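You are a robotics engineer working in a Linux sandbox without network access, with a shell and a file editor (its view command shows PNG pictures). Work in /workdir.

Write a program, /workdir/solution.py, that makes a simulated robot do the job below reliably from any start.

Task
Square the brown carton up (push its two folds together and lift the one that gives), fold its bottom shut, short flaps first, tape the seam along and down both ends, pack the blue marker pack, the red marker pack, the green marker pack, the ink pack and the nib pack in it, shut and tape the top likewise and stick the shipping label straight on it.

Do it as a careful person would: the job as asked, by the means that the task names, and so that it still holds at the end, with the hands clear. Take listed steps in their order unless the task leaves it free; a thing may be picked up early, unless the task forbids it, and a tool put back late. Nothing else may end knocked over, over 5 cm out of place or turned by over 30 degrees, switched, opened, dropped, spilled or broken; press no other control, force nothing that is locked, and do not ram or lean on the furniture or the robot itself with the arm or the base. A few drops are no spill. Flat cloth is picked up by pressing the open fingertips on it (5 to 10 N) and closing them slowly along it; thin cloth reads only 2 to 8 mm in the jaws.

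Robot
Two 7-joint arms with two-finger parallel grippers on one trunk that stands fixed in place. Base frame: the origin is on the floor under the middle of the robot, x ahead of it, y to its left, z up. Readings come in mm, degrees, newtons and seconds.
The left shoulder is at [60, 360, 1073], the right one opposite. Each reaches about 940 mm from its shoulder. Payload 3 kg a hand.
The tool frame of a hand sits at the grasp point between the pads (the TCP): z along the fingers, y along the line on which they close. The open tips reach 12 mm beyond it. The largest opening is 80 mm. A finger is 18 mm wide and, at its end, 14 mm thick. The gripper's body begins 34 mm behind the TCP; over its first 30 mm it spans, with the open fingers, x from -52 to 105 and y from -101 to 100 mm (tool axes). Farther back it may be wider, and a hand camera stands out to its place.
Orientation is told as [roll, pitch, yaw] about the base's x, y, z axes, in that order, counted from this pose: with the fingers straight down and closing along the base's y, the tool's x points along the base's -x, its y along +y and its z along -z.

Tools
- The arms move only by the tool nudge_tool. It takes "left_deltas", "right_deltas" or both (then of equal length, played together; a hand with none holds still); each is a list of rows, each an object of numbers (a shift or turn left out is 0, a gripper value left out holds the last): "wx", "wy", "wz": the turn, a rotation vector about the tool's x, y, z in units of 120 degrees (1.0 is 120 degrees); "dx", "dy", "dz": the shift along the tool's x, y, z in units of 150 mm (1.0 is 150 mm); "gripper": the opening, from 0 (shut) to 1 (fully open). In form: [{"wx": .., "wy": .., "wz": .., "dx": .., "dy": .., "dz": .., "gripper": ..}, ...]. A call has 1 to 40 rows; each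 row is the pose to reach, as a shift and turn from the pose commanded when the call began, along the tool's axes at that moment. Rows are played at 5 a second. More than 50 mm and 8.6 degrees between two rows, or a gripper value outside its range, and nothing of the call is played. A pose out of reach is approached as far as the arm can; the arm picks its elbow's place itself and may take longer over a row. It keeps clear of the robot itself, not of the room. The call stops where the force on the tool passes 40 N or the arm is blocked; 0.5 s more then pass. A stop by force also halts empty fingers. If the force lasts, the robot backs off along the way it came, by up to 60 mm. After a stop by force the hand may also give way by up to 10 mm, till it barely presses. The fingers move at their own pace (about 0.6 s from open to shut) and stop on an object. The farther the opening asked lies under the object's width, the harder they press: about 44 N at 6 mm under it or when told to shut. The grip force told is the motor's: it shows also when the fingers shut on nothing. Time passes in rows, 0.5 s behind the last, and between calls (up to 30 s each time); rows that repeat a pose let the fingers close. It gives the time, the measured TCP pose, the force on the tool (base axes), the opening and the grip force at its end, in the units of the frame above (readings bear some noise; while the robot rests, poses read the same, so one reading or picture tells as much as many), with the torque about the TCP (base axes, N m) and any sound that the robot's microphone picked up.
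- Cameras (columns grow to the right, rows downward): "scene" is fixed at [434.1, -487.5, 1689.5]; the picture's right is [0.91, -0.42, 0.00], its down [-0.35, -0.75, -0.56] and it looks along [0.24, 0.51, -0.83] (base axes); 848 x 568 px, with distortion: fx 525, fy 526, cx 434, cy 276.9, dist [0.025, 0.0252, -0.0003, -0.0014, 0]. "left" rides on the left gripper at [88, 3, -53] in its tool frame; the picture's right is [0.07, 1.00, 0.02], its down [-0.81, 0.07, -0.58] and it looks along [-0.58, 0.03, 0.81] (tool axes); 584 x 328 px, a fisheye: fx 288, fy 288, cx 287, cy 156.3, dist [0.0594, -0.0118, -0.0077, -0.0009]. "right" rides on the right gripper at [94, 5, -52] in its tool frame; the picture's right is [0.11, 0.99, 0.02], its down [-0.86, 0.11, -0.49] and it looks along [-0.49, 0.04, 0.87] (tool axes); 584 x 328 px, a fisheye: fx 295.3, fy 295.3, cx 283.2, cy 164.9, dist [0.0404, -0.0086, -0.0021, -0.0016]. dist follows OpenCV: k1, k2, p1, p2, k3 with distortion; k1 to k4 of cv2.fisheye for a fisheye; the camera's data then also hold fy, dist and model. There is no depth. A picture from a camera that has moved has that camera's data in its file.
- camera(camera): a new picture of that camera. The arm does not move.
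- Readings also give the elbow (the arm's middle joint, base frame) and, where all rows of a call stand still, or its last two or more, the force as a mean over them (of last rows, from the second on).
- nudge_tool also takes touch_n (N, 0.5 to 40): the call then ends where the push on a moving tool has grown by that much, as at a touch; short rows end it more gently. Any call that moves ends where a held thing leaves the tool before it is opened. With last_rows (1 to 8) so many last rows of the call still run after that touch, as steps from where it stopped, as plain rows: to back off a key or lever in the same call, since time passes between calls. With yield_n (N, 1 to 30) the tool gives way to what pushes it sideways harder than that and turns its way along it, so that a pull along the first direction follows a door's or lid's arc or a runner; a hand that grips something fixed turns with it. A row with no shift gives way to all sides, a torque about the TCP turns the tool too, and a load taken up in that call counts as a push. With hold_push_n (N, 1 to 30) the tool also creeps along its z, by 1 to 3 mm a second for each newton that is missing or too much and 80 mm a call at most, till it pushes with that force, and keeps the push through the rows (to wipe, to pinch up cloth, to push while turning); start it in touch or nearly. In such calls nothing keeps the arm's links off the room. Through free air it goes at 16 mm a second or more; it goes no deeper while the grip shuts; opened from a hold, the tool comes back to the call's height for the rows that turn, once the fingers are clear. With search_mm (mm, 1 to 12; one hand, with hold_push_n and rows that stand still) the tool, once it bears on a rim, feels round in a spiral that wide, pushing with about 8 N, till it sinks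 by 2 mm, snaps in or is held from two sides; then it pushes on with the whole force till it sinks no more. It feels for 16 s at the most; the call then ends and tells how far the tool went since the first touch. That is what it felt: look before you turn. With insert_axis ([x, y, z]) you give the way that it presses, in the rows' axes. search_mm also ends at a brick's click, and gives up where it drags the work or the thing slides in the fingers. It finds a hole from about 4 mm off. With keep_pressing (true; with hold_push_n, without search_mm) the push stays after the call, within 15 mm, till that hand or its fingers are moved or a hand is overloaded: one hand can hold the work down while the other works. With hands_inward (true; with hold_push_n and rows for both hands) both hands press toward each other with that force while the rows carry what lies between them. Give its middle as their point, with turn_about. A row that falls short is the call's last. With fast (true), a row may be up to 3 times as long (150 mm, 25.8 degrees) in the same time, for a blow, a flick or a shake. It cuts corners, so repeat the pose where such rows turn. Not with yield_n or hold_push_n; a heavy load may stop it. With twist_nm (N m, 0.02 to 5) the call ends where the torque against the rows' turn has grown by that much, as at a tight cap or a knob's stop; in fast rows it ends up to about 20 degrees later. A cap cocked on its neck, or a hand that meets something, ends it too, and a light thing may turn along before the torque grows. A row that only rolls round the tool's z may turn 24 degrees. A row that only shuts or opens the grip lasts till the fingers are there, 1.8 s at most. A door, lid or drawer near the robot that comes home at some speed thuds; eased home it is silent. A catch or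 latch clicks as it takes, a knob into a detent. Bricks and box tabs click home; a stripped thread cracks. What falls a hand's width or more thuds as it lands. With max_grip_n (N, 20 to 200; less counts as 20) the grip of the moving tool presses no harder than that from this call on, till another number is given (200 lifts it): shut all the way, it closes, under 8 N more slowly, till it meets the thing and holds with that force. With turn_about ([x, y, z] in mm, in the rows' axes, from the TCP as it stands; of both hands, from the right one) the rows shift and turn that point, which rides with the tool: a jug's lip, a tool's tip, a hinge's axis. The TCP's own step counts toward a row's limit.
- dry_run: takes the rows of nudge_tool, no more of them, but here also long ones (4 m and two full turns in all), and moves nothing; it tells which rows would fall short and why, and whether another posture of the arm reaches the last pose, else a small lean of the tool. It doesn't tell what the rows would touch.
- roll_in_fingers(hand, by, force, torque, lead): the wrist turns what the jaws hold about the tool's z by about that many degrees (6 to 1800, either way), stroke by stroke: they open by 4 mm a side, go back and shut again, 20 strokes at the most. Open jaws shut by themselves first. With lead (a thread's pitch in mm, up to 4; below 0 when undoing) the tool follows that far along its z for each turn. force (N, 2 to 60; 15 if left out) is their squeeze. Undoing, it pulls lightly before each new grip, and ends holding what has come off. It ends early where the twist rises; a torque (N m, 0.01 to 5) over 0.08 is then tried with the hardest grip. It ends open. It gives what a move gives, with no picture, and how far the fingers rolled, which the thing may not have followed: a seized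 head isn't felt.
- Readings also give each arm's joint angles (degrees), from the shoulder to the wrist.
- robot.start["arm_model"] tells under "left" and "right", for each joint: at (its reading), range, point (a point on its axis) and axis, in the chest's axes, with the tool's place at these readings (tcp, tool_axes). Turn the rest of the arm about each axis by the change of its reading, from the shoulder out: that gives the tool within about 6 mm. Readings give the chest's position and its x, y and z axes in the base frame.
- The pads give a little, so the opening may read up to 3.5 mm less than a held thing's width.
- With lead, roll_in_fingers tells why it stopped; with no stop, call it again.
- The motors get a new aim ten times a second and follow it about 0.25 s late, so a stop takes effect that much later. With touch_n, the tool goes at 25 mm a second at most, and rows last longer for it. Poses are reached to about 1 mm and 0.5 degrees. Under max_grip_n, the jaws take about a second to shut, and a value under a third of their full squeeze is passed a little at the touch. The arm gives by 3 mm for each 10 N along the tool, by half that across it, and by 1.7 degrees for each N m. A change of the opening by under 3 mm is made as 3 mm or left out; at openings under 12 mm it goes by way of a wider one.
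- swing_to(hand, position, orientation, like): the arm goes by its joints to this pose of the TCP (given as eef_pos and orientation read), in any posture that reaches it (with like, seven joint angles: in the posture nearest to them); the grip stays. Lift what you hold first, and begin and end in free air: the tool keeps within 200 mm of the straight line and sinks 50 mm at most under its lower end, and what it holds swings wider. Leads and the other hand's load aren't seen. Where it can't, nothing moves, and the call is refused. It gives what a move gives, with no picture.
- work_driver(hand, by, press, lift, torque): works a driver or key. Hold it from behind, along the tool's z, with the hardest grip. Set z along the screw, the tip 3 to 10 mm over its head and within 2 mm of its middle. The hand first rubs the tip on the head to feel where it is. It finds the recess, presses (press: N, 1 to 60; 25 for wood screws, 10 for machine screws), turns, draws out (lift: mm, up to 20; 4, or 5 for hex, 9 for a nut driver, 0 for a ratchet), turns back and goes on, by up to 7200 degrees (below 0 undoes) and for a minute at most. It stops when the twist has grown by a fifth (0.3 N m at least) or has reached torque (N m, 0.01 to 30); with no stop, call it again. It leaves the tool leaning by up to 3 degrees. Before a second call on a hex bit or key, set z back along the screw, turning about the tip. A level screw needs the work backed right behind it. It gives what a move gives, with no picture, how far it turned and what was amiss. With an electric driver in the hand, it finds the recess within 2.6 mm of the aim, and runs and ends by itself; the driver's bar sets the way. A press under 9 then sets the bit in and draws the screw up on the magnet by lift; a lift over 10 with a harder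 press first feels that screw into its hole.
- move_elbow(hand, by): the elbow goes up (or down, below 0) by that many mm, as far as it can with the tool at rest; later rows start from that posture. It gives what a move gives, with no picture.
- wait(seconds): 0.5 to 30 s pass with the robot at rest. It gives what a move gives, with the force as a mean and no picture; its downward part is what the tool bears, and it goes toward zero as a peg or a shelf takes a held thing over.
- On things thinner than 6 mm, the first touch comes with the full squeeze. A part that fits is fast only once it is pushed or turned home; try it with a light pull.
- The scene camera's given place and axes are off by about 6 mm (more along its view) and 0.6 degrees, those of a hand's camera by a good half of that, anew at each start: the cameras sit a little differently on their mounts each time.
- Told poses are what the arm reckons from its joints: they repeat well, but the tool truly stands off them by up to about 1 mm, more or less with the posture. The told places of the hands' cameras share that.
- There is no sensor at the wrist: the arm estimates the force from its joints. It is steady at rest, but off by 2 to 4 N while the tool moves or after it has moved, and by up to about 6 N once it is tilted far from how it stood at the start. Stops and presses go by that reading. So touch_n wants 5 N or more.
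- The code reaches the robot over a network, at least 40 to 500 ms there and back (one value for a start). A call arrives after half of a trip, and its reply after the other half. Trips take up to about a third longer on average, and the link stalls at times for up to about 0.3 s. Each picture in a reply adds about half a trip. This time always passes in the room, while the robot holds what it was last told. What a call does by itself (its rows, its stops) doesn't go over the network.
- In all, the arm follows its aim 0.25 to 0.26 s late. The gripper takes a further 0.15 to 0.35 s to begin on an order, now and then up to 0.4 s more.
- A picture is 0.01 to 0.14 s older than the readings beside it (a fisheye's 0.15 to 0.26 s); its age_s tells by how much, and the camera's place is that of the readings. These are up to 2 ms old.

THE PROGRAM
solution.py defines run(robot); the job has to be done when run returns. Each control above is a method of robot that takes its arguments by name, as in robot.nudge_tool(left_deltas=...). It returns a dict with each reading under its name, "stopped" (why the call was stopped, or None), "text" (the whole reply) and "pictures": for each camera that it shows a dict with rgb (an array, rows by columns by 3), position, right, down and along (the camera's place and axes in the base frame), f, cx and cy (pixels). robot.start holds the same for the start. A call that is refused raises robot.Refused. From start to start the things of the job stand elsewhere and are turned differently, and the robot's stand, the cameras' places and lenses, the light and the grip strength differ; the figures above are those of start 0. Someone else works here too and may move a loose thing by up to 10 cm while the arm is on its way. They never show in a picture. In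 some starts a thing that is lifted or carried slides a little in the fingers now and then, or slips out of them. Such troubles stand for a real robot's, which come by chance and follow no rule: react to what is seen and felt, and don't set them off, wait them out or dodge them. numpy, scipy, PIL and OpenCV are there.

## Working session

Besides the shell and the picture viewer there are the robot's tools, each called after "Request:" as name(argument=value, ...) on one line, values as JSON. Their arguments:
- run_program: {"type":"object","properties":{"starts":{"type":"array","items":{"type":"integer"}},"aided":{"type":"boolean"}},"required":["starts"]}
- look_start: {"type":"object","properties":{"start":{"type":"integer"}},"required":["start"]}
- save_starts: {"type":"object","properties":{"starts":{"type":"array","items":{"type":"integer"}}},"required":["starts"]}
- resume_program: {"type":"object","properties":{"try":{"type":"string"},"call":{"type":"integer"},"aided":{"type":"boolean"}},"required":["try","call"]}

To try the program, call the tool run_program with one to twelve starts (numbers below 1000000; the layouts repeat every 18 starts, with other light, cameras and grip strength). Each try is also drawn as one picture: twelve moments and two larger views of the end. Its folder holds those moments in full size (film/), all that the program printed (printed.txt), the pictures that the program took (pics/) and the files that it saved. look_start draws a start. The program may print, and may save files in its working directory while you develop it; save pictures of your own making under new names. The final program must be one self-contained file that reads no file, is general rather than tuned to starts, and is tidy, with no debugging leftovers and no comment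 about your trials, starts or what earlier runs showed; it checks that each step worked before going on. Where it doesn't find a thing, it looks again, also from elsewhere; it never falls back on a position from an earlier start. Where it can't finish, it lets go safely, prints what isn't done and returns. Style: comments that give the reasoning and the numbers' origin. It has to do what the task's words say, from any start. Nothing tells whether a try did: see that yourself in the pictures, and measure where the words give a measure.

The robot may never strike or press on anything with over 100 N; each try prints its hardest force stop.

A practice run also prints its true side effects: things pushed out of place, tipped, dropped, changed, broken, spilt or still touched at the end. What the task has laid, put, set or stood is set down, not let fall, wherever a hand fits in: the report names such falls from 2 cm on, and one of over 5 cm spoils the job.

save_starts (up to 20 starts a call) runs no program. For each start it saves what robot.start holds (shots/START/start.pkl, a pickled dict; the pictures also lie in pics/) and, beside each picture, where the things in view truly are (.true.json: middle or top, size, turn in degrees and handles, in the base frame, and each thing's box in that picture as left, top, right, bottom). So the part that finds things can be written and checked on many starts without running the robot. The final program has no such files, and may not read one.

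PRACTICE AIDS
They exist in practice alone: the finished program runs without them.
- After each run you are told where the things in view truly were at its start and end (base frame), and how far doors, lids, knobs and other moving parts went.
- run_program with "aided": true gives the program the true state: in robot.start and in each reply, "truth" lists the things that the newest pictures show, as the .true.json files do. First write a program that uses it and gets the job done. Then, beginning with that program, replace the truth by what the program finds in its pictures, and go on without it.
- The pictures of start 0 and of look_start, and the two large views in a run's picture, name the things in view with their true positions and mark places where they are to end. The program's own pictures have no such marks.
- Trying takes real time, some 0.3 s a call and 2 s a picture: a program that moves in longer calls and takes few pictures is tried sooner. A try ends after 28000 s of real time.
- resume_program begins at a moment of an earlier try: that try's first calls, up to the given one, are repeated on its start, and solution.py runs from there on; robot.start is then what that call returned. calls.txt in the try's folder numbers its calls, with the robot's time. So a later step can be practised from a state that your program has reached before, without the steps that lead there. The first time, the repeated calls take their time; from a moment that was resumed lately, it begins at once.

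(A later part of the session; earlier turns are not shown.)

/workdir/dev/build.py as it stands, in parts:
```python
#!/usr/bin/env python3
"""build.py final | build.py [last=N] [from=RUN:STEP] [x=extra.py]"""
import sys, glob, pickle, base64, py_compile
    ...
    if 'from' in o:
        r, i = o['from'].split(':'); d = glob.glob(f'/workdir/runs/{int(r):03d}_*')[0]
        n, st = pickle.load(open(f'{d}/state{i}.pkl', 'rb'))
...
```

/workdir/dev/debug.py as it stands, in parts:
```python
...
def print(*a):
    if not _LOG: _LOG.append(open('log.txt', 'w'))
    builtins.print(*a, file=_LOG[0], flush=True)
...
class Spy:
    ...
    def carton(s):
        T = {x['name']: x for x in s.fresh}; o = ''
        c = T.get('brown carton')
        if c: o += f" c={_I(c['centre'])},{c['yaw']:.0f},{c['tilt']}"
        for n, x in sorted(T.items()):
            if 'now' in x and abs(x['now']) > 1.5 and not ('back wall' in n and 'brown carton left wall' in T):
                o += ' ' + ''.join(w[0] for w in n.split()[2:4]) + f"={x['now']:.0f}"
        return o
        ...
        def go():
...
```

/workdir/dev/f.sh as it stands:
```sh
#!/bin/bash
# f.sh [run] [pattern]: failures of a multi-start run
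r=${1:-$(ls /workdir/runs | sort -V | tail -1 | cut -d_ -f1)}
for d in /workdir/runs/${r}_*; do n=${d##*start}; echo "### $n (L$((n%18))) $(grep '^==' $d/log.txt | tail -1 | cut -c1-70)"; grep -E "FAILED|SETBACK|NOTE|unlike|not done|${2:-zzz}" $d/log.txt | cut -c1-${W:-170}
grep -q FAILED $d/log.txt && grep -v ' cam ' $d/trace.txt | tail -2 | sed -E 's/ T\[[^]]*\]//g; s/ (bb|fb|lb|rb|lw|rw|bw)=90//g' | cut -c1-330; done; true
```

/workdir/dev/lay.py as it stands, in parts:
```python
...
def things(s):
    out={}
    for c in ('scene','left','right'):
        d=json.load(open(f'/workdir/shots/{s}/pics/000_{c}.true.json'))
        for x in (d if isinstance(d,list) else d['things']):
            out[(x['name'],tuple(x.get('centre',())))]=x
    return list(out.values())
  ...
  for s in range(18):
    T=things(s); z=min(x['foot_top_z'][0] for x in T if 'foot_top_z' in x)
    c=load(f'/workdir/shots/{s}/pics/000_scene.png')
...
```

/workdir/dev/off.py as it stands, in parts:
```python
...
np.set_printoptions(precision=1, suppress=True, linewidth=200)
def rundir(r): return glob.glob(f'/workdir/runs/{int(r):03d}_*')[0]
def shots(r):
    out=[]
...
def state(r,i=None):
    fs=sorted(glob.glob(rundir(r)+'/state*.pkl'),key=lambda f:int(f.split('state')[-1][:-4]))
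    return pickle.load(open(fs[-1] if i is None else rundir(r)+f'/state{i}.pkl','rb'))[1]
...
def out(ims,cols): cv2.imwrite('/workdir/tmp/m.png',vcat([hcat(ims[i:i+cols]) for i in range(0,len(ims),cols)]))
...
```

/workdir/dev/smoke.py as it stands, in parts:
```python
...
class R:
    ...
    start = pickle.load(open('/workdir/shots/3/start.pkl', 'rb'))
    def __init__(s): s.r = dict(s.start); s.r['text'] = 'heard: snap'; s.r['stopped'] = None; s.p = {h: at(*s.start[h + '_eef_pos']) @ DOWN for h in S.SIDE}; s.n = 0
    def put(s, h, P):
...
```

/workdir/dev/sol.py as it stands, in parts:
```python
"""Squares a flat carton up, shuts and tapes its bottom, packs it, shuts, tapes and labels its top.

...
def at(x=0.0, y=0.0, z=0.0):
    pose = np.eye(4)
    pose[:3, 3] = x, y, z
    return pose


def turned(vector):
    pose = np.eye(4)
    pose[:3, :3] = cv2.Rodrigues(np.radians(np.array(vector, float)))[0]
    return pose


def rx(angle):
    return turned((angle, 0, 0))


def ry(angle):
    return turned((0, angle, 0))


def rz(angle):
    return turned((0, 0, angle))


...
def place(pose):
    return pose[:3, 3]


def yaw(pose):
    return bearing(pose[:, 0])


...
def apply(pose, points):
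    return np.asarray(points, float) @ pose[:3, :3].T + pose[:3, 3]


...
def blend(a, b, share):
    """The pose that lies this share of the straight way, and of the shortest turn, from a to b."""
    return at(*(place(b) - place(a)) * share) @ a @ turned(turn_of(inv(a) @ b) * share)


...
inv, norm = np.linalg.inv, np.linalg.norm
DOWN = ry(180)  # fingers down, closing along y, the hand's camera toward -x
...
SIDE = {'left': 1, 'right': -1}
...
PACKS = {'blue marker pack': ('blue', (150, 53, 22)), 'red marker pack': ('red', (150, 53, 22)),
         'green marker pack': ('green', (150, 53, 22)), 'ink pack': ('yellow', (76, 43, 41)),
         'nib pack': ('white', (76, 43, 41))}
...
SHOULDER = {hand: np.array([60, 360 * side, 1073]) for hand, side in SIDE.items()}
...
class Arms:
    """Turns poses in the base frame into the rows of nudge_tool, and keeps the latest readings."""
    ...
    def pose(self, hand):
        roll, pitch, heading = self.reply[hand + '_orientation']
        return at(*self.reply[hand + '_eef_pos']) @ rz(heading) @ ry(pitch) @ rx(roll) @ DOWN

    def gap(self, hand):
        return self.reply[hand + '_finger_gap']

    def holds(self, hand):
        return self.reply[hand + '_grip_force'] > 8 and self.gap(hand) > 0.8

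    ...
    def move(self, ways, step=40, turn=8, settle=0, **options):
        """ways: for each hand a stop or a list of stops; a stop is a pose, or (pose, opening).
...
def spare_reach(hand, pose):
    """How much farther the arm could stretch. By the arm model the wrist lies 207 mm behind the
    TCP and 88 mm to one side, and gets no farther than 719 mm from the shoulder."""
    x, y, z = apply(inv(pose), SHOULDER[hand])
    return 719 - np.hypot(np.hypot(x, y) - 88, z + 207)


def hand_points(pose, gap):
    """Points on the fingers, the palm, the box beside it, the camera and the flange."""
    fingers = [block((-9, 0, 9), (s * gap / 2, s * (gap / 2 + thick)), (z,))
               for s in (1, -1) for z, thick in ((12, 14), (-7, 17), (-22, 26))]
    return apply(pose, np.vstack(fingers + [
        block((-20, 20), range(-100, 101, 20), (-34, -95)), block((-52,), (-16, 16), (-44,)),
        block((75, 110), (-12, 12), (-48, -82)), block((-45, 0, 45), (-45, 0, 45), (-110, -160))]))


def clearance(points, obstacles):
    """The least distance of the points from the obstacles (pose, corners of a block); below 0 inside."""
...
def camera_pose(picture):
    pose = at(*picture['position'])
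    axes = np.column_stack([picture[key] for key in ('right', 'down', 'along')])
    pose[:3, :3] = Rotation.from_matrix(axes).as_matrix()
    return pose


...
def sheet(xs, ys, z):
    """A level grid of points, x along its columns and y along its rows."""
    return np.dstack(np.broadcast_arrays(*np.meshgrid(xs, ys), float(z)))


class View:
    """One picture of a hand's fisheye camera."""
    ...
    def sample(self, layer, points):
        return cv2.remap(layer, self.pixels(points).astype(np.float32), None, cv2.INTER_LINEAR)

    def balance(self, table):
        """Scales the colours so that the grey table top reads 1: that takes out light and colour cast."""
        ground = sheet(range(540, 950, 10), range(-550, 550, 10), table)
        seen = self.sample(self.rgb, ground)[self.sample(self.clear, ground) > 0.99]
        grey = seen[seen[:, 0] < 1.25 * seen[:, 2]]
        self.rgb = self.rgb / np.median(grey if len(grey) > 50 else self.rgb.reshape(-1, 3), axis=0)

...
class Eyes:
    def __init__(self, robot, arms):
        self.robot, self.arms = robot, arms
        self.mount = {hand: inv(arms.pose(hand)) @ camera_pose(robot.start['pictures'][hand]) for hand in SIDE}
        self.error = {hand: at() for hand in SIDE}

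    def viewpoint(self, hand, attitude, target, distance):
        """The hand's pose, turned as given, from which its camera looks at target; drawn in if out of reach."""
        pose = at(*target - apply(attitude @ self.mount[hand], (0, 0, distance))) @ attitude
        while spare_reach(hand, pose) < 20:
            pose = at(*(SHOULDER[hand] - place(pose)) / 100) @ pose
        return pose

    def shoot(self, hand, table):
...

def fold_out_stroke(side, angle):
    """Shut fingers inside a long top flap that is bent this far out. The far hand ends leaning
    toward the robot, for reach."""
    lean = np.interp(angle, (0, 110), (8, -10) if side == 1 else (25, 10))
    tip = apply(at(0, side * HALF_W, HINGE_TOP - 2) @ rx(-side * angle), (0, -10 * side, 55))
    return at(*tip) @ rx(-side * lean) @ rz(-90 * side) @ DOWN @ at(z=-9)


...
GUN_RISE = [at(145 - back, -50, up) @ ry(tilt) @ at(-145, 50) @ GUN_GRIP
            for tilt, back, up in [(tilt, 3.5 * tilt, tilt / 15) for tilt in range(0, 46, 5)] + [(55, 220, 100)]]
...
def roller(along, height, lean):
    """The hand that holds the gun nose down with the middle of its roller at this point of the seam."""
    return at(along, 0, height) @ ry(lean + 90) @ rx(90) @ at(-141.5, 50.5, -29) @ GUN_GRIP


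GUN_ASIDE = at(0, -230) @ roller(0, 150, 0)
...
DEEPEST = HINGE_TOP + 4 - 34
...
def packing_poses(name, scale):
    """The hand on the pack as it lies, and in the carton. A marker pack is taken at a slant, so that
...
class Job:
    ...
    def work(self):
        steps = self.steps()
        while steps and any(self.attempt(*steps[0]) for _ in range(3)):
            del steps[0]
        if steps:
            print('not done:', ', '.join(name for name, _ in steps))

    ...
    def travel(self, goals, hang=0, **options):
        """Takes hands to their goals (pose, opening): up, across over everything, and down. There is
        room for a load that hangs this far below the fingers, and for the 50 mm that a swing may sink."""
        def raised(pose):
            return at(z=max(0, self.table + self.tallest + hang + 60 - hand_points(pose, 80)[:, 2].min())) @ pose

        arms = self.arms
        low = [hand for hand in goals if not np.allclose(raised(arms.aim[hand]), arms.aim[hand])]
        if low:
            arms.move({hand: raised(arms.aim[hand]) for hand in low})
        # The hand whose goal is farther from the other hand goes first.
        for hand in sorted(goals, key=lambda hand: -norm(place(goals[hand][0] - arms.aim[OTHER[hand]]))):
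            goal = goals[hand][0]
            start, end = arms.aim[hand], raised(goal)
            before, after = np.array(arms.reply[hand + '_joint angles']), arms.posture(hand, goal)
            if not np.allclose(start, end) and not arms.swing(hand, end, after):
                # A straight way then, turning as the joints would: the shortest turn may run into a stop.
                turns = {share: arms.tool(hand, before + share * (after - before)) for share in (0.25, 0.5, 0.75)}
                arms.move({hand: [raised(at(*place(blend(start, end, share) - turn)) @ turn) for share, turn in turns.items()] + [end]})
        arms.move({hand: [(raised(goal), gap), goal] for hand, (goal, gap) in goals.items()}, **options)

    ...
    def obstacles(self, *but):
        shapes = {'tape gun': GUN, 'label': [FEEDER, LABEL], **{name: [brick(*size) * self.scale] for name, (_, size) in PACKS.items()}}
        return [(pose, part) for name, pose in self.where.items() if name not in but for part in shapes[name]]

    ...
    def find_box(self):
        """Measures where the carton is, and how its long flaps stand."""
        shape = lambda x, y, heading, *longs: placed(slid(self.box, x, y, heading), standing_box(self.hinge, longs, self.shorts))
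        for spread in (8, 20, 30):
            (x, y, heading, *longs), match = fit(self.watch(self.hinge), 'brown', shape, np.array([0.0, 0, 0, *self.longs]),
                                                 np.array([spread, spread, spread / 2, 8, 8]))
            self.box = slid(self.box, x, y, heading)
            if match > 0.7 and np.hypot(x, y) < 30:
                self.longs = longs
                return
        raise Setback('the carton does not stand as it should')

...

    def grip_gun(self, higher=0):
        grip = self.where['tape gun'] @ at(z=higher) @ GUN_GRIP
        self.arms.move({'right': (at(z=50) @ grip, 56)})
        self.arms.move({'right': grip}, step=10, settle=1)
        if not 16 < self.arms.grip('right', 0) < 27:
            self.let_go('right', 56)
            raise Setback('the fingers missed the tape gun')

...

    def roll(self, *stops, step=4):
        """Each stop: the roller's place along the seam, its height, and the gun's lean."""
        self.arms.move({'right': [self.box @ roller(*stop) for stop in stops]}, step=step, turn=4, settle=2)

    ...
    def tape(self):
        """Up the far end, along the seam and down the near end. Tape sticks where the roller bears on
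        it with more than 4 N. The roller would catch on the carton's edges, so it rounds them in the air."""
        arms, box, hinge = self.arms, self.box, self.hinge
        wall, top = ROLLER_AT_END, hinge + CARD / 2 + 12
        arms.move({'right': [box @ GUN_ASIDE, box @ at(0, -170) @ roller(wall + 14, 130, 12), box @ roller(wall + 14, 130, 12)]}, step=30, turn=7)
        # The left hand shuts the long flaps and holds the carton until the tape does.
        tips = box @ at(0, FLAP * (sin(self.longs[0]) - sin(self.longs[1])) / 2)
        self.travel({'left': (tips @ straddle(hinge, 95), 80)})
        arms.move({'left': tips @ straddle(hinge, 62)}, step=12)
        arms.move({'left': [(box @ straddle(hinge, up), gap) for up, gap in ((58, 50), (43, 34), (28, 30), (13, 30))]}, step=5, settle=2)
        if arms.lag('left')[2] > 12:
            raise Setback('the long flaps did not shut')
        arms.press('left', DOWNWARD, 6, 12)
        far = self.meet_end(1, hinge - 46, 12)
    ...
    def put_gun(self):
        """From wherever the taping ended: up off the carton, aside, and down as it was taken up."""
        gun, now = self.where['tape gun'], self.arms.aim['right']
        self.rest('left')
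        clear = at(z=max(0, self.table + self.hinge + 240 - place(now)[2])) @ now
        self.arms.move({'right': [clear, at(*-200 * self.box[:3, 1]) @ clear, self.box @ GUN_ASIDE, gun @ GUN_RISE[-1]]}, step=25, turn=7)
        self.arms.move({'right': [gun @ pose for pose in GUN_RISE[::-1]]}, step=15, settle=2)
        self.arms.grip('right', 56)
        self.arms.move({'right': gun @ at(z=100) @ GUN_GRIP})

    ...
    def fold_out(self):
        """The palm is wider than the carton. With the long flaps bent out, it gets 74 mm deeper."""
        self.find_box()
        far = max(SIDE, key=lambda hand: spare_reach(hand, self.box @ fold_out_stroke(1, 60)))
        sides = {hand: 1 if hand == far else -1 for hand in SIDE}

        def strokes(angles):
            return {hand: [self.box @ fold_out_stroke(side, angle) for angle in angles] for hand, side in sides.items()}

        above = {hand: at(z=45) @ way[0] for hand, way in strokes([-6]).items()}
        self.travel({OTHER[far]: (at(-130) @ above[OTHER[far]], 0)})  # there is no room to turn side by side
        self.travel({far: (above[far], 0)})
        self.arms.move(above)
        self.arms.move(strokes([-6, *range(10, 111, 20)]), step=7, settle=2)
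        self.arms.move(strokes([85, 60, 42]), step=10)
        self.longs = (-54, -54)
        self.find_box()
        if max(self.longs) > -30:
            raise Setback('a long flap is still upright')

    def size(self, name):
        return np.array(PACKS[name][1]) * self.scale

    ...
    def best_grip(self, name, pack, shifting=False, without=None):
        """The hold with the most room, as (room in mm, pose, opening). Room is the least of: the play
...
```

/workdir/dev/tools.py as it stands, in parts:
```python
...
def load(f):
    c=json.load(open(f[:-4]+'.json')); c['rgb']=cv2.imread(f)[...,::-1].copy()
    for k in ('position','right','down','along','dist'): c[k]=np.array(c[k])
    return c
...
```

```bash
cd /workdir/dev && python3 - <<'EOF'
import re
def sub(f, a, b):
    s = open(f).read(); assert s.count(a) == 1, (f, a, s.count(a)); open(f, 'w').write(s.replace(a, b))
open('ed.py','w').write('''def sub(f, a, b):
    import glob
    f = glob.glob(f'/workdir/dev/src/{f}*')[0] if isinstance(f, int) else '/workdir/dev/' + f
    s = open(f).read(); assert s.count(a) == 1, (f, a, s.count(a)); open(f, 'w').write(s.replace(a, b))
''')
from ed import sub
sub(20, '''def hand_points(pose, gap):''', '''def drawn_in(hand, pose):
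    """A pose in free air, moved level toward the shoulder as far as the arm needs."""
    while spare_reach(hand, pose) < 15:
        pose = at(*(SHOULDER[hand] - place(pose))[:2] / 200) @ pose
    return pose


def hand_points(pose, gap):''')
sub(30, '''from which its camera looks at target; drawn in if out of reach."""
        pose = at(*target - apply(attitude @ self.mount[hand], (0, 0, distance))) @ attitude
        while spare_reach(hand, pose) < 20:
            pose = at(*(SHOULDER[hand] - place(pose)) / 100) @ pose
        return pose
''', '''from which its camera looks at target."""
        return drawn_in(hand, at(*target - apply(attitude @ self.mount[hand], (0, 0, distance))) @ attitude)
''')
sub(50, '''        def raised(pose):
            return at(z=max(0, self.table + self.tallest + hang + 60 - hand_points(pose, 80)[:, 2].min())) @ pose

        arms = self.arms
        low = [hand for hand in goals if not np.allclose(raised(arms.aim[hand]), arms.aim[hand])]
        if low:
            arms.move({hand: raised(arms.aim[hand]) for hand in low})
''', '''        def raised(hand, pose):
            return drawn_in(hand, at(z=max(0, self.table + self.tallest + hang + 60 - hand_points(pose, 80)[:, 2].min())) @ pose)

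        arms = self.arms
        low = [hand for hand in goals if not np.allclose(raised(hand, arms.aim[hand]), arms.aim[hand])]
        if low:
            arms.move({hand: raised(hand, arms.aim[hand]) for hand in low})
''')
sub(50, "start, end = arms.aim[hand], raised(goal)", "start, end = arms.aim[hand], raised(hand, goal)")
sub(50, "[raised(at(*place(blend(start, end, share) - turn)) @ turn) for", "[raised(hand, at(*place(blend(start, end, share) - turn)) @ turn) for")
sub(50, "[(raised(goal), gap), goal]", "[(raised(hand, goal), gap), goal]")
sub(50, '''        arms.move({'right': [box @ GUN_ASIDE, box @ at(0, -170) @ roller(wall + 14, 130, 12), box @ roller(wall + 14, 130, 12)]}, step=30, turn=7)
''', '''        self.carry_gun(box @ GUN_ASIDE, box @ at(0, -170) @ roller(wall + 10, 130, 12))
        self.roll((wall + 10, 130, 12), step=30)
''')
sub(50, '''        self.arms.move({'right': [clear, at(*-200 * self.box[:3, 1]) @ clear, self.box @ GUN_ASIDE, gun @ GUN_RISE[-1]]}, step=25, turn=7)
''', '''        self.carry_gun(clear, at(*-200 * self.box[:3, 1]) @ clear, self.box @ GUN_ASIDE, gun @ GUN_RISE[-1])
''')
sub(50, '''    def roll(self, *stops, step=4):''', '''    def carry_gun(self, *stops):
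        """Through free air. Half way through a turn the wrist is farther out than at either end."""
        legs = itertools.pairwise((self.arms.aim['right'], *stops))
        self.arms.move({'right': [drawn_in('right', blend(*leg, share)) for leg in legs for share in (0.25, 0.5, 0.75, 1)]}, step=30, turn=7)

    def roll(self, *stops, step=4):''')
sub(50, "if match > 0.7 and np.hypot(x, y) < 30:", "if match > 0.4 and np.hypot(x, y) < 30:  # packs inside take up to half of the match")
sub(40, '''def fold_out_stroke(side, angle):
    """Shut fingers inside a long top flap that is bent this far out. The far hand ends leaning
    toward the robot, for reach."""''', '''def fold_out_stroke(hand, side, angle):
    """Shut fingers inside a long top flap that is bent this far out. The far hand ends leaning
    toward the robot, for reach; each leans a little to its own side, away from the other arm."""''')
sub(40, "return at(*tip) @ rx(-side * lean) @", "return at(*tip) @ ry(-8 * SIDE[hand]) @ rx(-side * lean) @")
sub(50, "self.box @ fold_out_stroke(1, 60)", "self.box @ fold_out_stroke(hand, 1, 60)")
sub(50, "self.box @ fold_out_stroke(side, angle)", "self.box @ fold_out_stroke(hand, side, angle)")
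sub('build.py', "d = glob.glob(f'/workdir/runs/{int(r):03d}_*')[0]", "r, _, sn = r.partition('.'); d = glob.glob(f'/workdir/runs/{int(r):03d}_start{sn or chr(42)}')[0]")
sub('off.py', "def rundir(r): return glob.glob(f'/workdir/runs/{int(r):03d}_*')[0]", "def rundir(r):\n    r, _, sn = str(r).partition('.'); return glob.glob(f'/workdir/runs/{int(r):03d}_start{sn or chr(42)}')[0]")
EOF
grep -E "stow|pack:" ../runs/077_start105/trace.txt | grep -E " [bm]\[" | sed -E 's/ T\[[^]]*\]//g; s/ q\[[^]]*\]//; s/ c=.* (m\[)/ \1/' | cut -c1-200 | tail -5; grep -E "^[0-9]+ stow" ../runs/077_start105/trace.txt | sed -E 's/ T\[[^]]*\]//g; s/ q\[[^]]*\]//; s/ c=[^m]*/ /' | cut -c1-200; grep -E "box:|==" ../runs/077_start105/log.txt | tail -12 | cut -c1-200; python3 -c "
from off import *
print(state('77.105')['job']['scale'])"; python3 --version
```

```text
328 stow:1302<pack:1311 L[657,-151,101] e[0.0,-0.5,-0.1] F[1,0,0] g54.0 m[-14,32,79,-10,9,103]
329 stow:1303<pack:1311 L[657,-151,88] e[0.5,-0.1,1.0] F[0,0,3] g54.0 m[-14,33,67,-10,9,91]
330 stow:1304<pack:1311 L[657,-151,76] e[0.4,-0.2,1.5] F[1,-1,5] g54.0 m[-14,32,55,-10,9,80]
331 stow:1305<pack:1311 L[657,-151,76] e[0.5,-0.3,0.5] F[0,0,4] g60.0 m[-12,33,42,-11,0,54]
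332 stow:1306<pack:1311 L[657,-151,116] e[0.0,0.3,-0.3] F[0,-1,0] g60.0 m[-12,33,42,-11,0,54]
264 stow:1302<pack:1311 L[653,-149,101] e[-0.3,-0.0,-0.9] F[0,-1,0] g54.0 m[-10,31,68,-11,18,104]
265 stow:1303<pack:1311 L[653,-149,88] e[0.7,-0.3,0.1] F[0,-1,1] g54.0 m[-9,32,56,-11,18,92]
266 stow:1304<pack:1311 L[653,-149,76] e[0.9,-0.5,2.0] F[0,-1,4] g54.0 m[-9,32,46,-11,18,82]
267 stow:1305<pack:1311 L[653,-149,76] e[1.1,-0.4,1.6] F[1,-1,3] g60.0 m[-4,31,20,-12,2,33]
268 stow:1306<pack:1311 L[653,-149,116] e[0.1,-0.0,-0.2] F[1,0,-1] g60.0 m[-3,34,19,-10,0,31]
296 stow:1302<pack:1311 L[619,-56,101] e[0.0,0.3,-0.4] F[0,-1,0] g54.0 m[-5,29,19,-11,0,31] m[11,-30,67,-11,19,104]
297 stow:1303<pack:1311 L[619,-56,88] e[1.0,-0.2,2.5] F[0,0,4] g54.0 m[-5,28,19,-11,0,31] m[12,-29,59,-11,17,94]
298 stow:1304<pack:1311 L[619,-56,76] e[1.0,-0.2,3.6] F[1,-1,7] g54.0 m[-5,28,19,-11,0,31] m[14,-30,54,-11,13,83]
299 stow:1305<pack:1311 L[619,-56,76] e[1.1,-0.1,5.3] F[2,-1,3] g60.0 m[-5,28,19,-11,0,31] m[11,-31,30,-11,27,53]
300 stow:1306<pack:1311 L[619,-56,116] e[0.2,-0.1,0.5] F[0,-1,0] g60.0 m[-6,27,19,-10,0,31] m[11,-32,30,-10,26,53]
328 stow:1302<pack:1311 L[657,-151,101] e[0.0,-0.5,-0.1] F[1,0,0] g54.0 m[-4,30,19,-11,0,31] m[12,-30,30,-11,26,53] m[-14,32,79,-10,9,103]
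329 stow:1303<pack:1311 L[657,-151,88] e[0.5,-0.1,1.0] F[0,0,3] g54.0 m[-4,30,19,-11,0,31] m[12,-30,30,-11,26,53] m[-14,33,67,-10,9,91]
330 stow:1304<pack:1311 L[657,-151,76] e[0.4,-0.2,1.5] F[1,-1,5] g54.0 m[-4,30,19,-11,0,31] m[12,-30,30,-11,26,53] m[-14,32,55,-10,9,80]
331 stow:1305<pack:1311 L[657,-151,76] e[0.5,-0.3,0.5] F[0,0,4] g60.0 m[-4,30,19,-11,0,31] m[12,-30,30,-11,26,53] m[-12,33,42,-11,0,54]
332 stow:1306<pack:1311 L[657,-151,116] e[0.0,0.3,-0.3] F[0,-1,0] g60.0 m[-4,30,19,-11,0,31] m[12,-30,30,-11,26,53] m[-12,33,42,-11,0,54]
  box: [629,-101,-90] moved [1,-1,0] [4,3] m0.94 err [0.5,-0.5,1.3,-0.4] lb lw rw 
  box: [634,-101,-90] moved [0,5,0] [-52,-55] m0.94 err [0.5,-0.5,1.3,-0.4] bt=-52 ft=-51 lb lw rw 
== 10 packing the blue marker pack call=240 t=516 real=441 c=[558,-100,788],90,90 bt=-52 ft=-51 lb=90 lw=90 rw=90
  box: [634,-101,-90] moved [0,0,0] [-52,-55] m0.94 err [0.5,-0.7,1.3,-0.4] bt=-52 ft=-51 lb lw rw 
== 11 packing the red marker pack call=272 t=564 real=475 c=[562,-105,788],91,90 bt=-52 ft=-51 lw=90 rb=90 rw=90
  box: [639,-103,-89] moved [2,4,2] [-51,-55] m0.84 err [-0.2,-0.2,1.3,0.2] bt=-52 ft=-51 lb lw rw  m[-5,29,19,-11,0,31]
== 12 packing the green marker pack call=304 t=619 real=514 c=[560,-105,788],92,90 bt=-52 ft=-51 lw=90 rb=90 rw=90
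  box: [636,-102,-88] moved [-1,-3,1] [-51,-53] m0.74 err [0.2,-0.9,1.3,0.3] bt=-52 ft=-51 lb lw rw  m[-4,30,19,-11,0,31] m[12,-30,30,-11,26,53]
== 13 packing the ink pack call=336 t=670 real=551 c=[560,-105,788],92,90 bt=-52 ft=-51 lw=90 rb=90 rw=90
== 13 packing the ink pack call=359 t=696 real=567 c=[560,-105,788],92,90 ft=-51 lb=90 lw=90
== 13 packing the ink pack call=382 t=721 real=582 c=[560,-105,788],92,90 ft=-51 lb=90 lw=90
== end call=405 t=745 real=596 lab[400,80,75,81,0,74,75] c=[560,-105,788],92,90 ft=-51 lb=90 lw=90
1.0502484239835972
Python 3.13.15
```

```bash
cd /workdir/dev && python3 - <<'EOF'
from ed import sub
sub(40, '''    """The hand on the pack as it lies, and in the carton. A marker pack is taken at a slant, so that
    its far end has come down when the upright hand is as deep as it gets."""''', '''    """The hand on the pack as it lies, going into the carton, and letting go. A marker pack is taken
    at a slant, so that its far end has come down when the upright hand is as deep as it gets."""''')
sub(40, '''    return at(span - length / 2, 0, height) @ ry(slant) @ DOWN, at(along, side * (47 - width / 2), DEEPEST) @ rz(heading) @ DOWN
''', '''    berth = at(along, side * (47 - width / 2), DEEPEST) @ rz(heading) @ DOWN
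    # Side by side, two packs fit only if each is brought right up to its wall once it is inside.
    snug = at() if below else at(-5, 4) @ rz(1)
    return at(span - length / 2, 0, height) @ ry(slant) @ DOWN, at(z=50) @ berth, berth @ snug
''')
sub(50, '''        berth = self.box @ packing_poses(name, self.scale)[1]
        self.travel({'left': (at(z=130) @ berth, None)}, hang=40)
        self.arms.move({'left': at(z=25) @ berth}, step=10)
''', '''        entry, berth = (self.box @ pose for pose in packing_poses(name, self.scale)[1:])
        self.travel({'left': (at(z=80) @ entry, None)}, hang=40)
        self.arms.move({'left': [entry, at(z=30) @ berth]}, step=10)
''')
EOF
python3 -c "
from lay import *
print([(s,max(x['size'][0] for x in things(s) if x['name']=='marker pack')) for s in range(18)])"
python3 build.py from=77.105:10 && python3 smoke.py
```

```text
[(0, 142.0), (1, 143.0), (2, 141.0), (3, 143.0), (4, 151.0), (5, 141.0), (6, 145.0), (7, 137.0), (8, 146.0), (9, 146.0), (10, 158.0), (11, 155.0), (12, 155.0), (13, 137.0), (14, 142.0), (15, 158.0), (16, 151.0), (17, 159.0)]
resume 077_start105 call 240
== end call=584 t=0 real=6
```

Request:
resume_program(try="077_start105", call=240, aided=true)

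```text
start 105: the program ran to its end; ended at 1193 s after 367 calls; force stops 0; side effects: none; picture: runs/078_start105/film.png
truly, at the start (base frame, mm): brown carton middle [671.0, -29.0, 736.0], turned -89.0 degrees; marker pack middle [611.0, 265.0, 746.0], turned -92.0 degrees; brown carton inside top [627.0, -29.0, 813.0], turned -89.0 degrees; marker pack middle [695.0, 205.0, 746.0], turned -83.0 degrees; marker pack middle [767.0, 248.0, 746.0], turned -87.0 degrees; ink pack middle [890.0, 299.0, 756.0], turned -84.0 degrees; nib pack middle [872.0, 117.0, 756.0], turned -65.0 degrees; shipping label middle [733.0, -499.0, 810.0], turned -97.0 degrees; brown carton back bottom flap middle [584.0, -180.0, 745.0], turned to 0.0 degrees (shut 90.0, open 0.0); brown carton back wall middle [673.0, -179.0, 745.0], turned to 178.0 degrees (shut 90.0, open 0.0); brown carton back top flap middle [762.0, -177.0, 745.0], turned to 0.0 degrees (shut 90.0, open 0.0); brown carton front bottom flap middle [583.0, -30.0, 736.0], turned to 0.0 degrees (shut 90.0, open 0.0); brown carton left bottom flap middle [586.0, 5.0, 743.0], turned to 0.0 degrees (shut 90.0, open 0.0); brown carton left wall middle [671.0, 6.0, 743.0], turned to 2.0 degrees (shut 90.0, open 0.0); red tape gun middle [667.0, -356.0, 764.0], turned 0.0 degrees; brown carton front top flap middle [760.0, -28.0, 736.0], turned to 0.0 degrees (shut 90.0, open 0.0)
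truly, at the end (base frame, mm): brown carton middle [631.0, -171.0, 787.0], turned 165.0 degrees; shipping label middle [641.0, -130.0, 840.0], turned -105.0 degrees; red tape gun middle [668.0, -356.0, 764.0], turned -1.0 degrees; brown carton front top flap middle [641.0, -135.0, 838.0], turned to 90.2 degrees (shut 90.0, open 0.0); brown carton right top flap middle [581.0, -78.0, 834.0], turned to 89.9 degrees (shut 90.0, open 0.0)
truly, parts that move: brown carton back bottom flap turns from 90 (shut) to 0 (open) degrees: 0 at the start, -2.3 to 90 on the way, 90 at the end; brown carton back wall turns from 90 (shut) to 0 (open) degrees: 178 at the start, 45 to 178 on the way, 90.1 at the end; brown carton back top flap turns from 90 (shut) to 0 (open) degrees: 0 at the start, -102.9 to 90.3 on the way, 90.2 at the end; brown carton front bottom flap turns from 90 (shut) to 0 (open) degrees: 0 at the start, -1 to 90 on the way, 90 at the end; brown carton left bottom flap turns from 90 (shut) to 0 (open) degrees: 0 at the start, 0 to 109.1 on the way, 89.7 at the end; brown carton left wall turns from 90 (shut) to 0 (open) degrees: 2 at the start, 2 to 135 on the way, 89.9 at the end; brown carton front top flap turns from 90 (shut) to 0 (open) degrees: 0 at the start, -100.2 to 90.2 on the way, 90.2 at the end; brown carton left top flap turns from 90 (shut) to 0 (open) degrees: 0 at the start, -5.8 to 104.1 on the way, 89.9 at the end
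```

```bash
cd /workdir && dev/f.sh 078 "heard|box:|label"; grep -E "^[0-9]+ stow" runs/078_start105/trace.txt | sed -E 's/ T\[[^]]*\]//g; s/ q\[[^]]*\]//; s/ c=[^m]*/ /; s/stow[^ ]* //' | cut -c1-190; grep "== end" runs/078_start105/log.txt
```

```text
### 105 (L15) == end call=607 t=1193 real=624 lab[-2,-34,105,0,0,104,105] c=[631,-17
  box: [634,-101,-90] moved [0,-1,0] [-51,-55] m0.94 err [0.6,-1.1,1.3,-0.5] bt=-52 ft=-51 lb lw rw 
  box: [641,-104,-90] moved [3,7,1] [-51,-54] m0.83 err [0.5,-0.5,1.3,-0.5] bt=-52 ft=-51 lb lw rw  m[1,32,19,-11,0,31]
  box: [637,-103,-89] moved [-1,-3,0] [-52,-53] m0.74 err [1.0,-0.8,1.3,0.6] bt=-52 ft=-51 lb lw rw  m[2,33,19,-12,0,31] m[-2,-32,19,-12,0,31]
  box: [637,-103,-89] moved [0,0,0] [-51,-55] m0.7 err [0.2,-0.6,1.3,-0.3] bt=-52 ft=-51 lb lw rw  m[2,33,19,-12,0,31] m[-2,-32,19,-12,0,31] m[-12,33,42,-11,0,54]
  box: [635,-103,-89] moved [-1,-2,0] [-51,-54] m0.75 err [0.8,-1.6,1.3,-0.1] bt=-52 ft=-51 lb lw rw  m[2,34,19,-12,0,31] m[-2,-31,19,-11,0,31] m[-12,33,42,-11,0,54] i[-5
  box: [635,-103,-89] moved [0,0,0] [-51,-55] m0.72 err [0.8,-1.0,1.3,-0.3] bt=-52 ft=-51 lb lw rw  m[3,33,19,-12,0,31] m[-1,-32,19,-11,0,31] m[-11,32,42,-11,0,54] i[-54,
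  box: [635,-103,-89] moved [0,0,0] [-51,-54] m0.81 err [0.6,-0.8,1.3,0.6] bt=-52 ft=-51 lb lt=53 lw rt=52 rw  m[3,33,19,-12,0,31] m[-2,-31,19,-12,0,31] m[-11,33,42,-11,0
  box: [635,-102,-90] moved [-1,0,0] [38,36] m0.83 err [1.2,-0.2,2.3,0.2] bt=34 ft=35 lb lt=85 lw rt=85 rw  m[1,32,19,-11,0,31] m[-3,-33,19,-11,0,31] m[-13,31,42,-10,0,54
  box: [650,-96,-16] moved [-1,3,-1] [37,38] m0.9 err [-0.2,0.4,2.3,-0.6] bt=35 bw ft=36 lt=85 rt=85 rw  m[3,31,19,-11,0,31] m[-1,-33,19,-10,0,31] m[-10,31,42,-10,0,54] i
  box: [651,-98,-15] moved [2,-1,0] [94,95] m0.92 err [-0.1,-1.0,2.3,-0.2] bt bw ft lt rt rw  m[3,32,19,-12,0,30] m[-1,-32,19,-11,0,30] m[-11,32,42,-11,0,54] i[-54,-23,52
  heard r|rr|r|rrrr|rrrrrrr|r|r|s|
== 20 laying the label on call=557 t=1102 real=531 c=[631,-171,787],165,90 bb=90 bt=90 ft=90 lt=90 lw=90 rt=90 rw=90
  box: [652,-98,-15] moved [1,0,0] [96,99] m0.92 err [1.0,-1.0,2.3,-0.1] bt bw ft lt rt rw  m[2,32,19,-12,0,30] m[-2,-32,19,-11,0,30] m[-11,32,42,-11,0,54] i[-55,-23,52,-
  label: [733,-499,-7] m0.97 take_label err [-0.3,0.1,1.3,0.1]
== 21 pressing the label down call=582 t=1153 real=592 c=[631,-171,787],165,90 bb=90 bt=90 bw=90 fb=90 ft=90 lt=90 rt=90 rw=90
264 L[656,-155,106] e[0.2,-0.0,0.2] F[0,-1,-1] g54.0 m[-6,35,74,-13,18,110]
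265 L[656,-155,88] e[0.3,-0.2,0.8] F[1,-1,1] g54.0 m[-5,36,57,-13,18,93]
266 L[656,-155,76] e[0.7,-0.8,2.4] F[0,-1,4] g54.0 m[-5,36,46,-13,18,82]
267 L[656,-155,76] e[0.7,-1.2,3.4] F[0,1,2] g60.0 m[2,36,20,-13,2,34]
268 L[656,-155,116] e[-0.0,0.2,0.1] F[1,0,-1] g60.0 m[3,39,19,-11,0,31]
296 L[618,-50,106] e[-0.0,0.4,-0.4] F[2,-1,-1] g54.0 m[1,31,19,-12,0,31] m[4,-34,72,-11,19,109]
297 L[618,-50,88] e[0.1,-0.2,1.0] F[1,-2,2] g54.0 m[2,30,19,-12,0,31] m[4,-35,56,-11,19,93]
298 L[618,-50,76] e[-0.3,0.3,2.2] F[0,0,3] g54.0 m[2,30,19,-12,0,31] m[4,-35,45,-11,19,82]
299 L[618,-50,76] e[-0.2,0.4,3.8] F[2,-1,3] g60.0 m[2,30,20,-12,1,32] m[-2,-35,19,-11,1,31]
300 L[618,-50,116] e[0.1,0.7,0.1] F[0,0,0] g60.0 m[1,29,19,-11,0,31] m[-2,-36,19,-11,0,31]
328 L[657,-153,106] e[0.2,-0.3,0.0] F[0,0,0] g54.0 m[2,33,19,-12,0,31] m[-2,-32,19,-12,0,31] m[-14,32,84,-11,9,108]
329 L[657,-153,88] e[0.3,-0.0,0.9] F[1,0,2] g54.0 m[2,33,19,-12,0,31] m[-2,-32,19,-12,0,31] m[-14,32,67,-11,9,90]
330 L[657,-153,76] e[0.9,-0.4,1.4] F[1,-1,3] g54.0 m[2,33,19,-12,0,31] m[-2,-32,19,-12,0,31] m[-14,33,55,-11,9,79]
331 L[657,-153,76] e[0.5,-0.6,1.5] F[1,-1,3] g60.0 m[2,33,19,-12,0,31] m[-2,-32,19,-12,0,31] m[-12,32,42,-11,0,54]
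332 L[657,-153,116] e[-0.1,0.7,0.1] F[0,-1,-1] g60.0 m[2,33,19,-12,0,31] m[-2,-32,19,-12,0,31] m[-12,33,42,-11,0,54]
377 L[612,-54,106] e[-0.1,-0.4,0.2] F[1,-1,0] g43.6 m[2,33,19,-12,0,31] m[-2,-32,19,-12,0,31] m[-12,33,42,-11,0,54] i[-55,-24,85,-11,0,106]
378 L[612,-54,88] e[-0.1,0.2,0.4] F[1,-1,2] g43.6 m[2,33,19,-12,0,31] m[-2,-32,19,-12,0,31] m[-12,32,42,-11,0,54] i[-56,-23,67,-11,0,88]
379 L[612,-54,76] e[0.3,-0.6,2.1] F[0,0,4] g43.6 m[2,33,19,-12,0,31] m[-2,-32,19,-12,0,31] m[-12,32,42,-11,0,54] i[-55,-23,56,-11,0,78]
380 L[612,-54,76] e[0.2,-0.4,1.8] F[1,-1,4] g49.6 m[1,32,19,-12,0,31] m[-3,-33,19,-11,0,31] m[-13,31,42,-11,0,54] i[-56,-25,52,-11,0,73]
381 L[612,-54,116] e[-0.1,-0.2,-0.2] F[0,-1,0] g49.6 m[1,32,19,-12,0,31] m[-3,-33,19,-11,0,31] m[-13,31,42,-11,0,54] i[-56,-25,52,-11,0,73]
426 L[611,-110,106] e[0.0,0.5,-0.3] F[1,-1,0] g43.2 m[2,34,19,-12,0,31] m[-2,-31,19,-11,0,31] m[-12,33,42,-11,0,54] i[-55,-23,52,-11,0,73] n[26,-28,83,-10,0,104]
427 L[611,-110,88] e[-0.7,-0.2,0.7] F[0,-2,2] g43.2 m[2,33,19,-12,0,31] m[-2,-31,19,-11,0,31] m[-12,33,42,-11,0,54] i[-55,-23,52,-11,0,73] n[27,-29,66,-10,0,88]
428 L[611,-110,76] e[0.1,-0.5,1.7] F[0,-1,4] g43.2 m[2,33,19,-12,0,31] m[-2,-31,19,-11,0,31] m[-12,33,42,-11,0,54] i[-55,-23,52,-11,0,73] n[27,-28,55,-10,0,77]
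429 L[611,-110,76] e[0.5,-0.0,3.6] F[3,-1,3] g49.2 m[3,33,19,-12,0,31] m[-1,-32,19,-11,0,31] m[-11,32,43,-11,0,54] i[-54,-24,52,-11,0,73] n[27,-29,52,-11,0,73]
430 L[611,-110,116] e[-0.2,-0.0,0.0] F[-1,-1,0] g49.2 m[3,33,19,-12,0,31] m[-1,-32,19,-11,0,31] m[-11,32,42,-11,0,54] i[-54,-23,52,-11,0,73] n[27,-29,52,-11,0,73]
== end call=607 t=1193 real=624 lab[-2,-34,105,0,0,104,105] c=[631,-171,787],165,90 ft=90 rt=90
```

View /workdir/runs/078_start105/film.png

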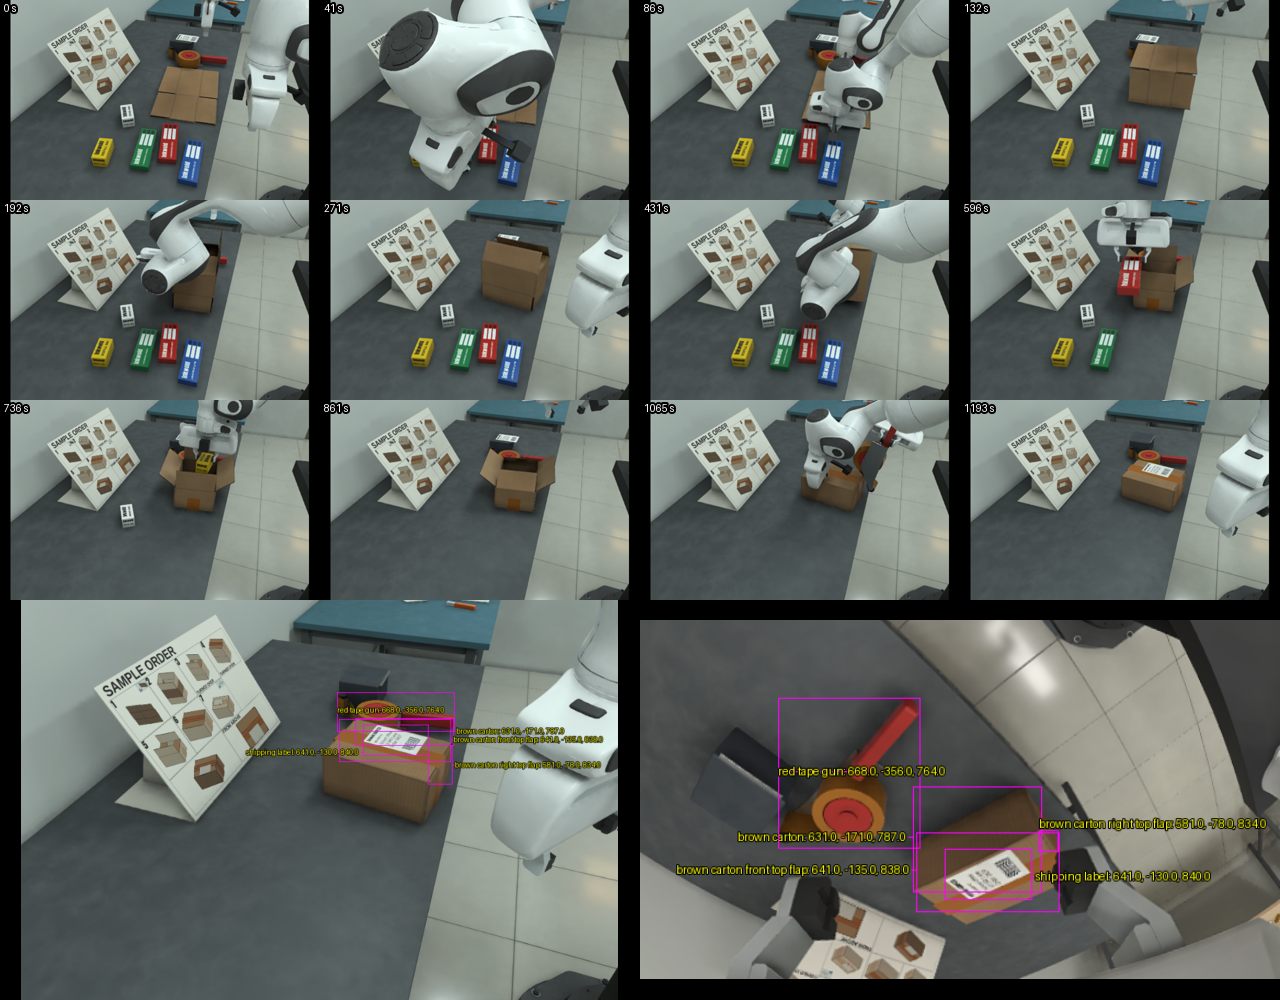

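```bash
cd /workdir/dev && cat > plan.py <<'EOF'
"""mock run of dev/sol.py on true layouts: least spare reach / clearance per step"""
import sys, pickle, json, numpy as np, cv2
import sol as S
from sol import *
from lay import things
def layout(n):
    T = things(n); st = pickle.load(open(f'/workdir/shots/{n}/start.pkl', 'rb')); z = min(x['foot_top_z'][0] for x in T if 'foot_top_z' in x)
    p = st['pictures']['scene']; v = View.__new__(View); v.rgb = p['rgb'].astype(np.float32); v.pose = camera_pose(p); v.clear = np.ones(v.rgb.shape[:2], np.float32)
    def px(P):
        q = apply(inv(v.pose), P); r = q[..., :2] / q[..., 2:]; r2 = (r ** 2).sum(-1, keepdims=True)
        return r * (1 + p['dist'][0] * r2 + p['dist'][1] * r2 ** 2) * p['f'] + (p['cx'], p['cy'])
    v.pixels = px; v.balance(z); W = {}
    for x in T:
        if 'yaw' not in x or 'centre' not in x: continue
        P = at(*x['centre'][:2], z) @ rz(x['yaw']); nm = x['name']
        if nm == 'marker pack': nm = ['red', 'green', 'blue'][v.sample(v.rgb, apply(P, sheet(range(-50, 50, 5), range(-15, 15, 3), 20))).mean((0, 1)).argmax()] + ' marker pack'
        if nm in PACKS: W[nm] = P
        if nm == 'brown carton': W['flat carton'] = P @ rz(90) @ at(0, -75)
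        if nm == 'red tape gun': W['tape gun'] = P
        if nm == 'shipping label': W['label'] = P @ rz(90) @ at(z=75)
    return st, z, W, NE([v], z)
NE = near_edge
def stack():
    f = sys._getframe(1); o = []
    while f:
        if isinstance(f.f_locals.get('self'), Job): o.append(f)
        f = f.f_back
    return o
class R:
    class Refused(Exception): pass
    def __init__(s, st): s.start = st; s.r = dict(st); s.r['text'] = 'heard: snap'; s.r['stopped'] = None; s.p = {h: at(*st[h + '_eef_pos']) @ DOWN for h in SIDE}; s.low = {}; s.near = {}
    def put(s, h, P):
        s.p[h] = P; s.r[h + '_eef_pos'] = list(place(P)); s.r[h + '_orientation'] = list(Rotation.from_matrix((P @ DOWN)[:3, :3]).as_euler('xyz', degrees=True))
    def check(s, h, P, gap):
        fs = stack(); names = [f.f_code.co_name for f in fs]; job = fs[0].f_locals['self']; key = h[0] + ':' + f'{names[0]}{fs[0].f_lineno}' + ('<' + names[1] if names[0] in ('travel', 'roll', 'let_go', 'pinch') else '')
        s.low[key] = min(s.low.get(key, 999), spare_reach(h, P))
        but = ['tape gun'] * any('gun' in n or n == 'tape' for n in names) + [f.f_locals['name'] for f in fs if 'name' in f.f_locals] + ['label'] * ('take_label' in names)
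        if job.where: s.near[key] = min(s.near.get(key, 999), clearance(hand_points(P, gap), job.obstacles(*but)))
    def nudge_tool(s, **k):
        fs = stack(); names = [f.f_code.co_name for f in fs]; w = next((f.f_locals['self'].size(f.f_locals['name'])[1] for f in fs if f.f_code.co_name == 'pick'), 0)
        for h in SIDE:
            if h + '_deltas' in k:
                for d in k[h + '_deltas']:
                    if 'gripper' in d:
                        held = w or (3.2 if 'pinch' in names else 22 if 'grip_gun' in names else 0)
                        s.r[h + '_finger_gap'] = max(80 * d['gripper'], held); s.r[h + '_grip_force'] = 40 * (d['gripper'] == 0)
                    P = s.p[h] @ at(d['dx'] * 150, d['dy'] * 150, d['dz'] * 150) @ turned([d[c] * 120 for c in ('wx', 'wy', 'wz')]); s.check(h, P, s.r[h + '_finger_gap'])
                s.put(h, P)
        return dict(s.r)
    def swing_to(s, hand, position, orientation, like):
        P = at(*position); P[:3, :3] = Rotation.from_euler('xyz', orientation, degrees=True).as_matrix(); s.put(hand, P @ DOWN); s.r[hand + '_joint angles'] = like; return dict(s.r)
    def camera(s, camera): return dict(s.r)
S.fit = lambda v, c, shape, g, sp: (np.r_[0, 0, SC] if sp[-1] == 0.04 else g, 0.9)
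S.mount_errors = lambda *a: {h: at() for h in SIDE}; S.near_edge = lambda *a: E; S.bare_places = lambda *a: 0; S.showing = lambda *a: -1
S.Eyes.shoot = lambda s, h, t: type('V', (), dict(hand=h, pose=at()))
def locate(job, views, n, around=None):
    if sys._getframe(1).f_code.co_name == 'pack': return job.box
    return job.where.get(n, job.box if n == 'flat carton' and job.box is not None else W[n])
S.Job.locate = locate; S.Arms.press = lambda *a: None; S.Job.meet_end = lambda s, e, h, l: (s.roll((e * 131, h, l)), e * 115)[1]
_sp = Job.shift_pack; S.Job.shift_pack = lambda s, n, k: (SH.append(n[0]), _sp(s, n, k))
for n in map(int, sys.argv[1:]):
    st, z, W, E = layout(n); SC = max(x['size'][0] for x in things(n) if x['name'] == 'marker pack') / 150; SH = []
    r = R(st); j = Job(r); j.table = z
    try: j.work()
    except KeyError as e: print(n, 'missing', e); continue
    print(n, f'edge {place(E)[0]:.0f},{yaw(E):.0f} box {place(j.box)[:2].round()} shifts {"".join(SH)} slid {len(j.gun_home)} REACH', {k: round(v) for k, v in r.low.items() if v < 12}, 'NEAR', {k: round(v) for k, v in r.near.items() if v < 5}, flush=True)
EOF
(python3 plan.py 0 1 2 3 4 5 6 7 8 > /tmp/a.txt 2>&1 & python3 plan.py 9 10 11 12 13 14 15 16 17 > /tmp/b.txt 2>&1; wait); cat /tmp/a.txt /tmp/b.txt | tr -d "'" | cut -c1-330
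```

```text
0 missing tape gun
1 missing blue marker pack
2 missing flat carton
3 edge 565,3 box [690.  50.] shifts i slid 1 REACH {r:roll1098<tape: 1, r:travel762<tape_seam: 7, r:travel752<tumble: 12} NEAR {l:square_up913: -1, r:grip_gun1062: 3, r:grip_gun1063: 3, r:slide_gun1070: 3, r:let_go774<slide_gun: 3}
4 edge 491,-4 box [640. -60.] shifts in slid 0 REACH {} NEAR {l:square_up913: 0, l:pick1272: 4}
5 missing tape gun
6 missing tape gun
7 missing tape gun
8 edge 535,6 box [670.  60.] shifts in slid 0 REACH {l:pick1272: 10, l:pick1273: 10, l:pick1275: 12} NEAR {l:pick1272: 4}
9 edge 587,-6 box [700. -50.] shifts in slid 1 REACH {r:stand964: 7, r:stand966: 10, r:roll1098<tape: 9, l:pick1272: 9, l:pick1273: 9, l:pick1275: 11} NEAR {l:square_up913: 1}
10 edge 565,-3 box [690.  20.] shifts gin slid 1 REACH {r:roll1098<tape: 8, l:pick1272: 11, l:pick1273: 11} NEAR {l:square_up913: -1}
11 edge 513,5 box [660.  30.] shifts  slid 0 REACH {} NEAR {l:square_up913: -3}
12 edge 513,1 box [660.  40.] shifts n slid 0 REACH {} NEAR {}
13 edge 539,1 box [680.  30.] shifts nnn slid 1 REACH {l:travel762<pick: -71, l:pick1271: -73, l:pick1272: -77, l:pick1273: -77, l:pick1275: -75, l:travel752<stow: -53} NEAR {l:square_up913: 0, r:grip_gun1062: 3, r:grip_gun1063: 3, r:slide_gun1070: 3, r:let_go774<slide_gun: 3, l:pick1272: 4}
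14 edge 446,9 box [620.   0.] shifts in slid 0 REACH {} NEAR {}
15 edge 475,0 box [640. -70.] shifts in slid 0 REACH {} NEAR {}
16 edge 533,-1 box [670. -30.] shifts in slid 0 REACH {} NEAR {l:square_up913: 5}
17 edge 517,-7 box [ 650. -100.] shifts in slid 0 REACH {l:pick1272: 12, l:pick1273: 12} NEAR {l:square_up913: -3}
```

```bash
cd /workdir/dev && ls ../shots | tr '\n' ' '; python3 - <<'EOF'
from off import *
J=state('77.103',9)['job']; j=Job.__new__(Job); j.__dict__.update(J)
for n,p in j.where.items(): print(n, place(p), round(yaw(p)))
print(place(j.box), place(j.edge), j.scale)
for n in list(PACKS)[:4]: del j.where[n]
n='nib pack'
r,p,g=j.best_grip(n,j.where[n]); print(r,spare_reach('left',p))
r,p,g=j.best_grip(n,j.where[n],True); print(r,spare_reach('left',p),g,p[:3,2])
EOF
```

```text
0 1 10 11 12 13 14 15 16 17 2 20 22 24 28 3 31 38 4 40 42 49 5 58 6 67 7 8 85 9 blue marker pack [777.4 366.6 732.1] 90
red marker pack [700.4 343.2 732.1] 96
green marker pack [622.6 381.4 732.1] 92
ink pack [942.1 375.8 732.1] 52
nib pack [841.6 383.5 732.1] 99
tape gun [ 690.6 -210.7  732.7] 41
label [ 761.8 -412.8  807.1] -3
[640.   40.  732.7] [537.    0.6 732.1] 0.9182886781541151
6.30636001952224 20.470719082336927
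6.30636001952224 18.663688659833042 51.486413160626945 [ 0. -0. -1.]
```

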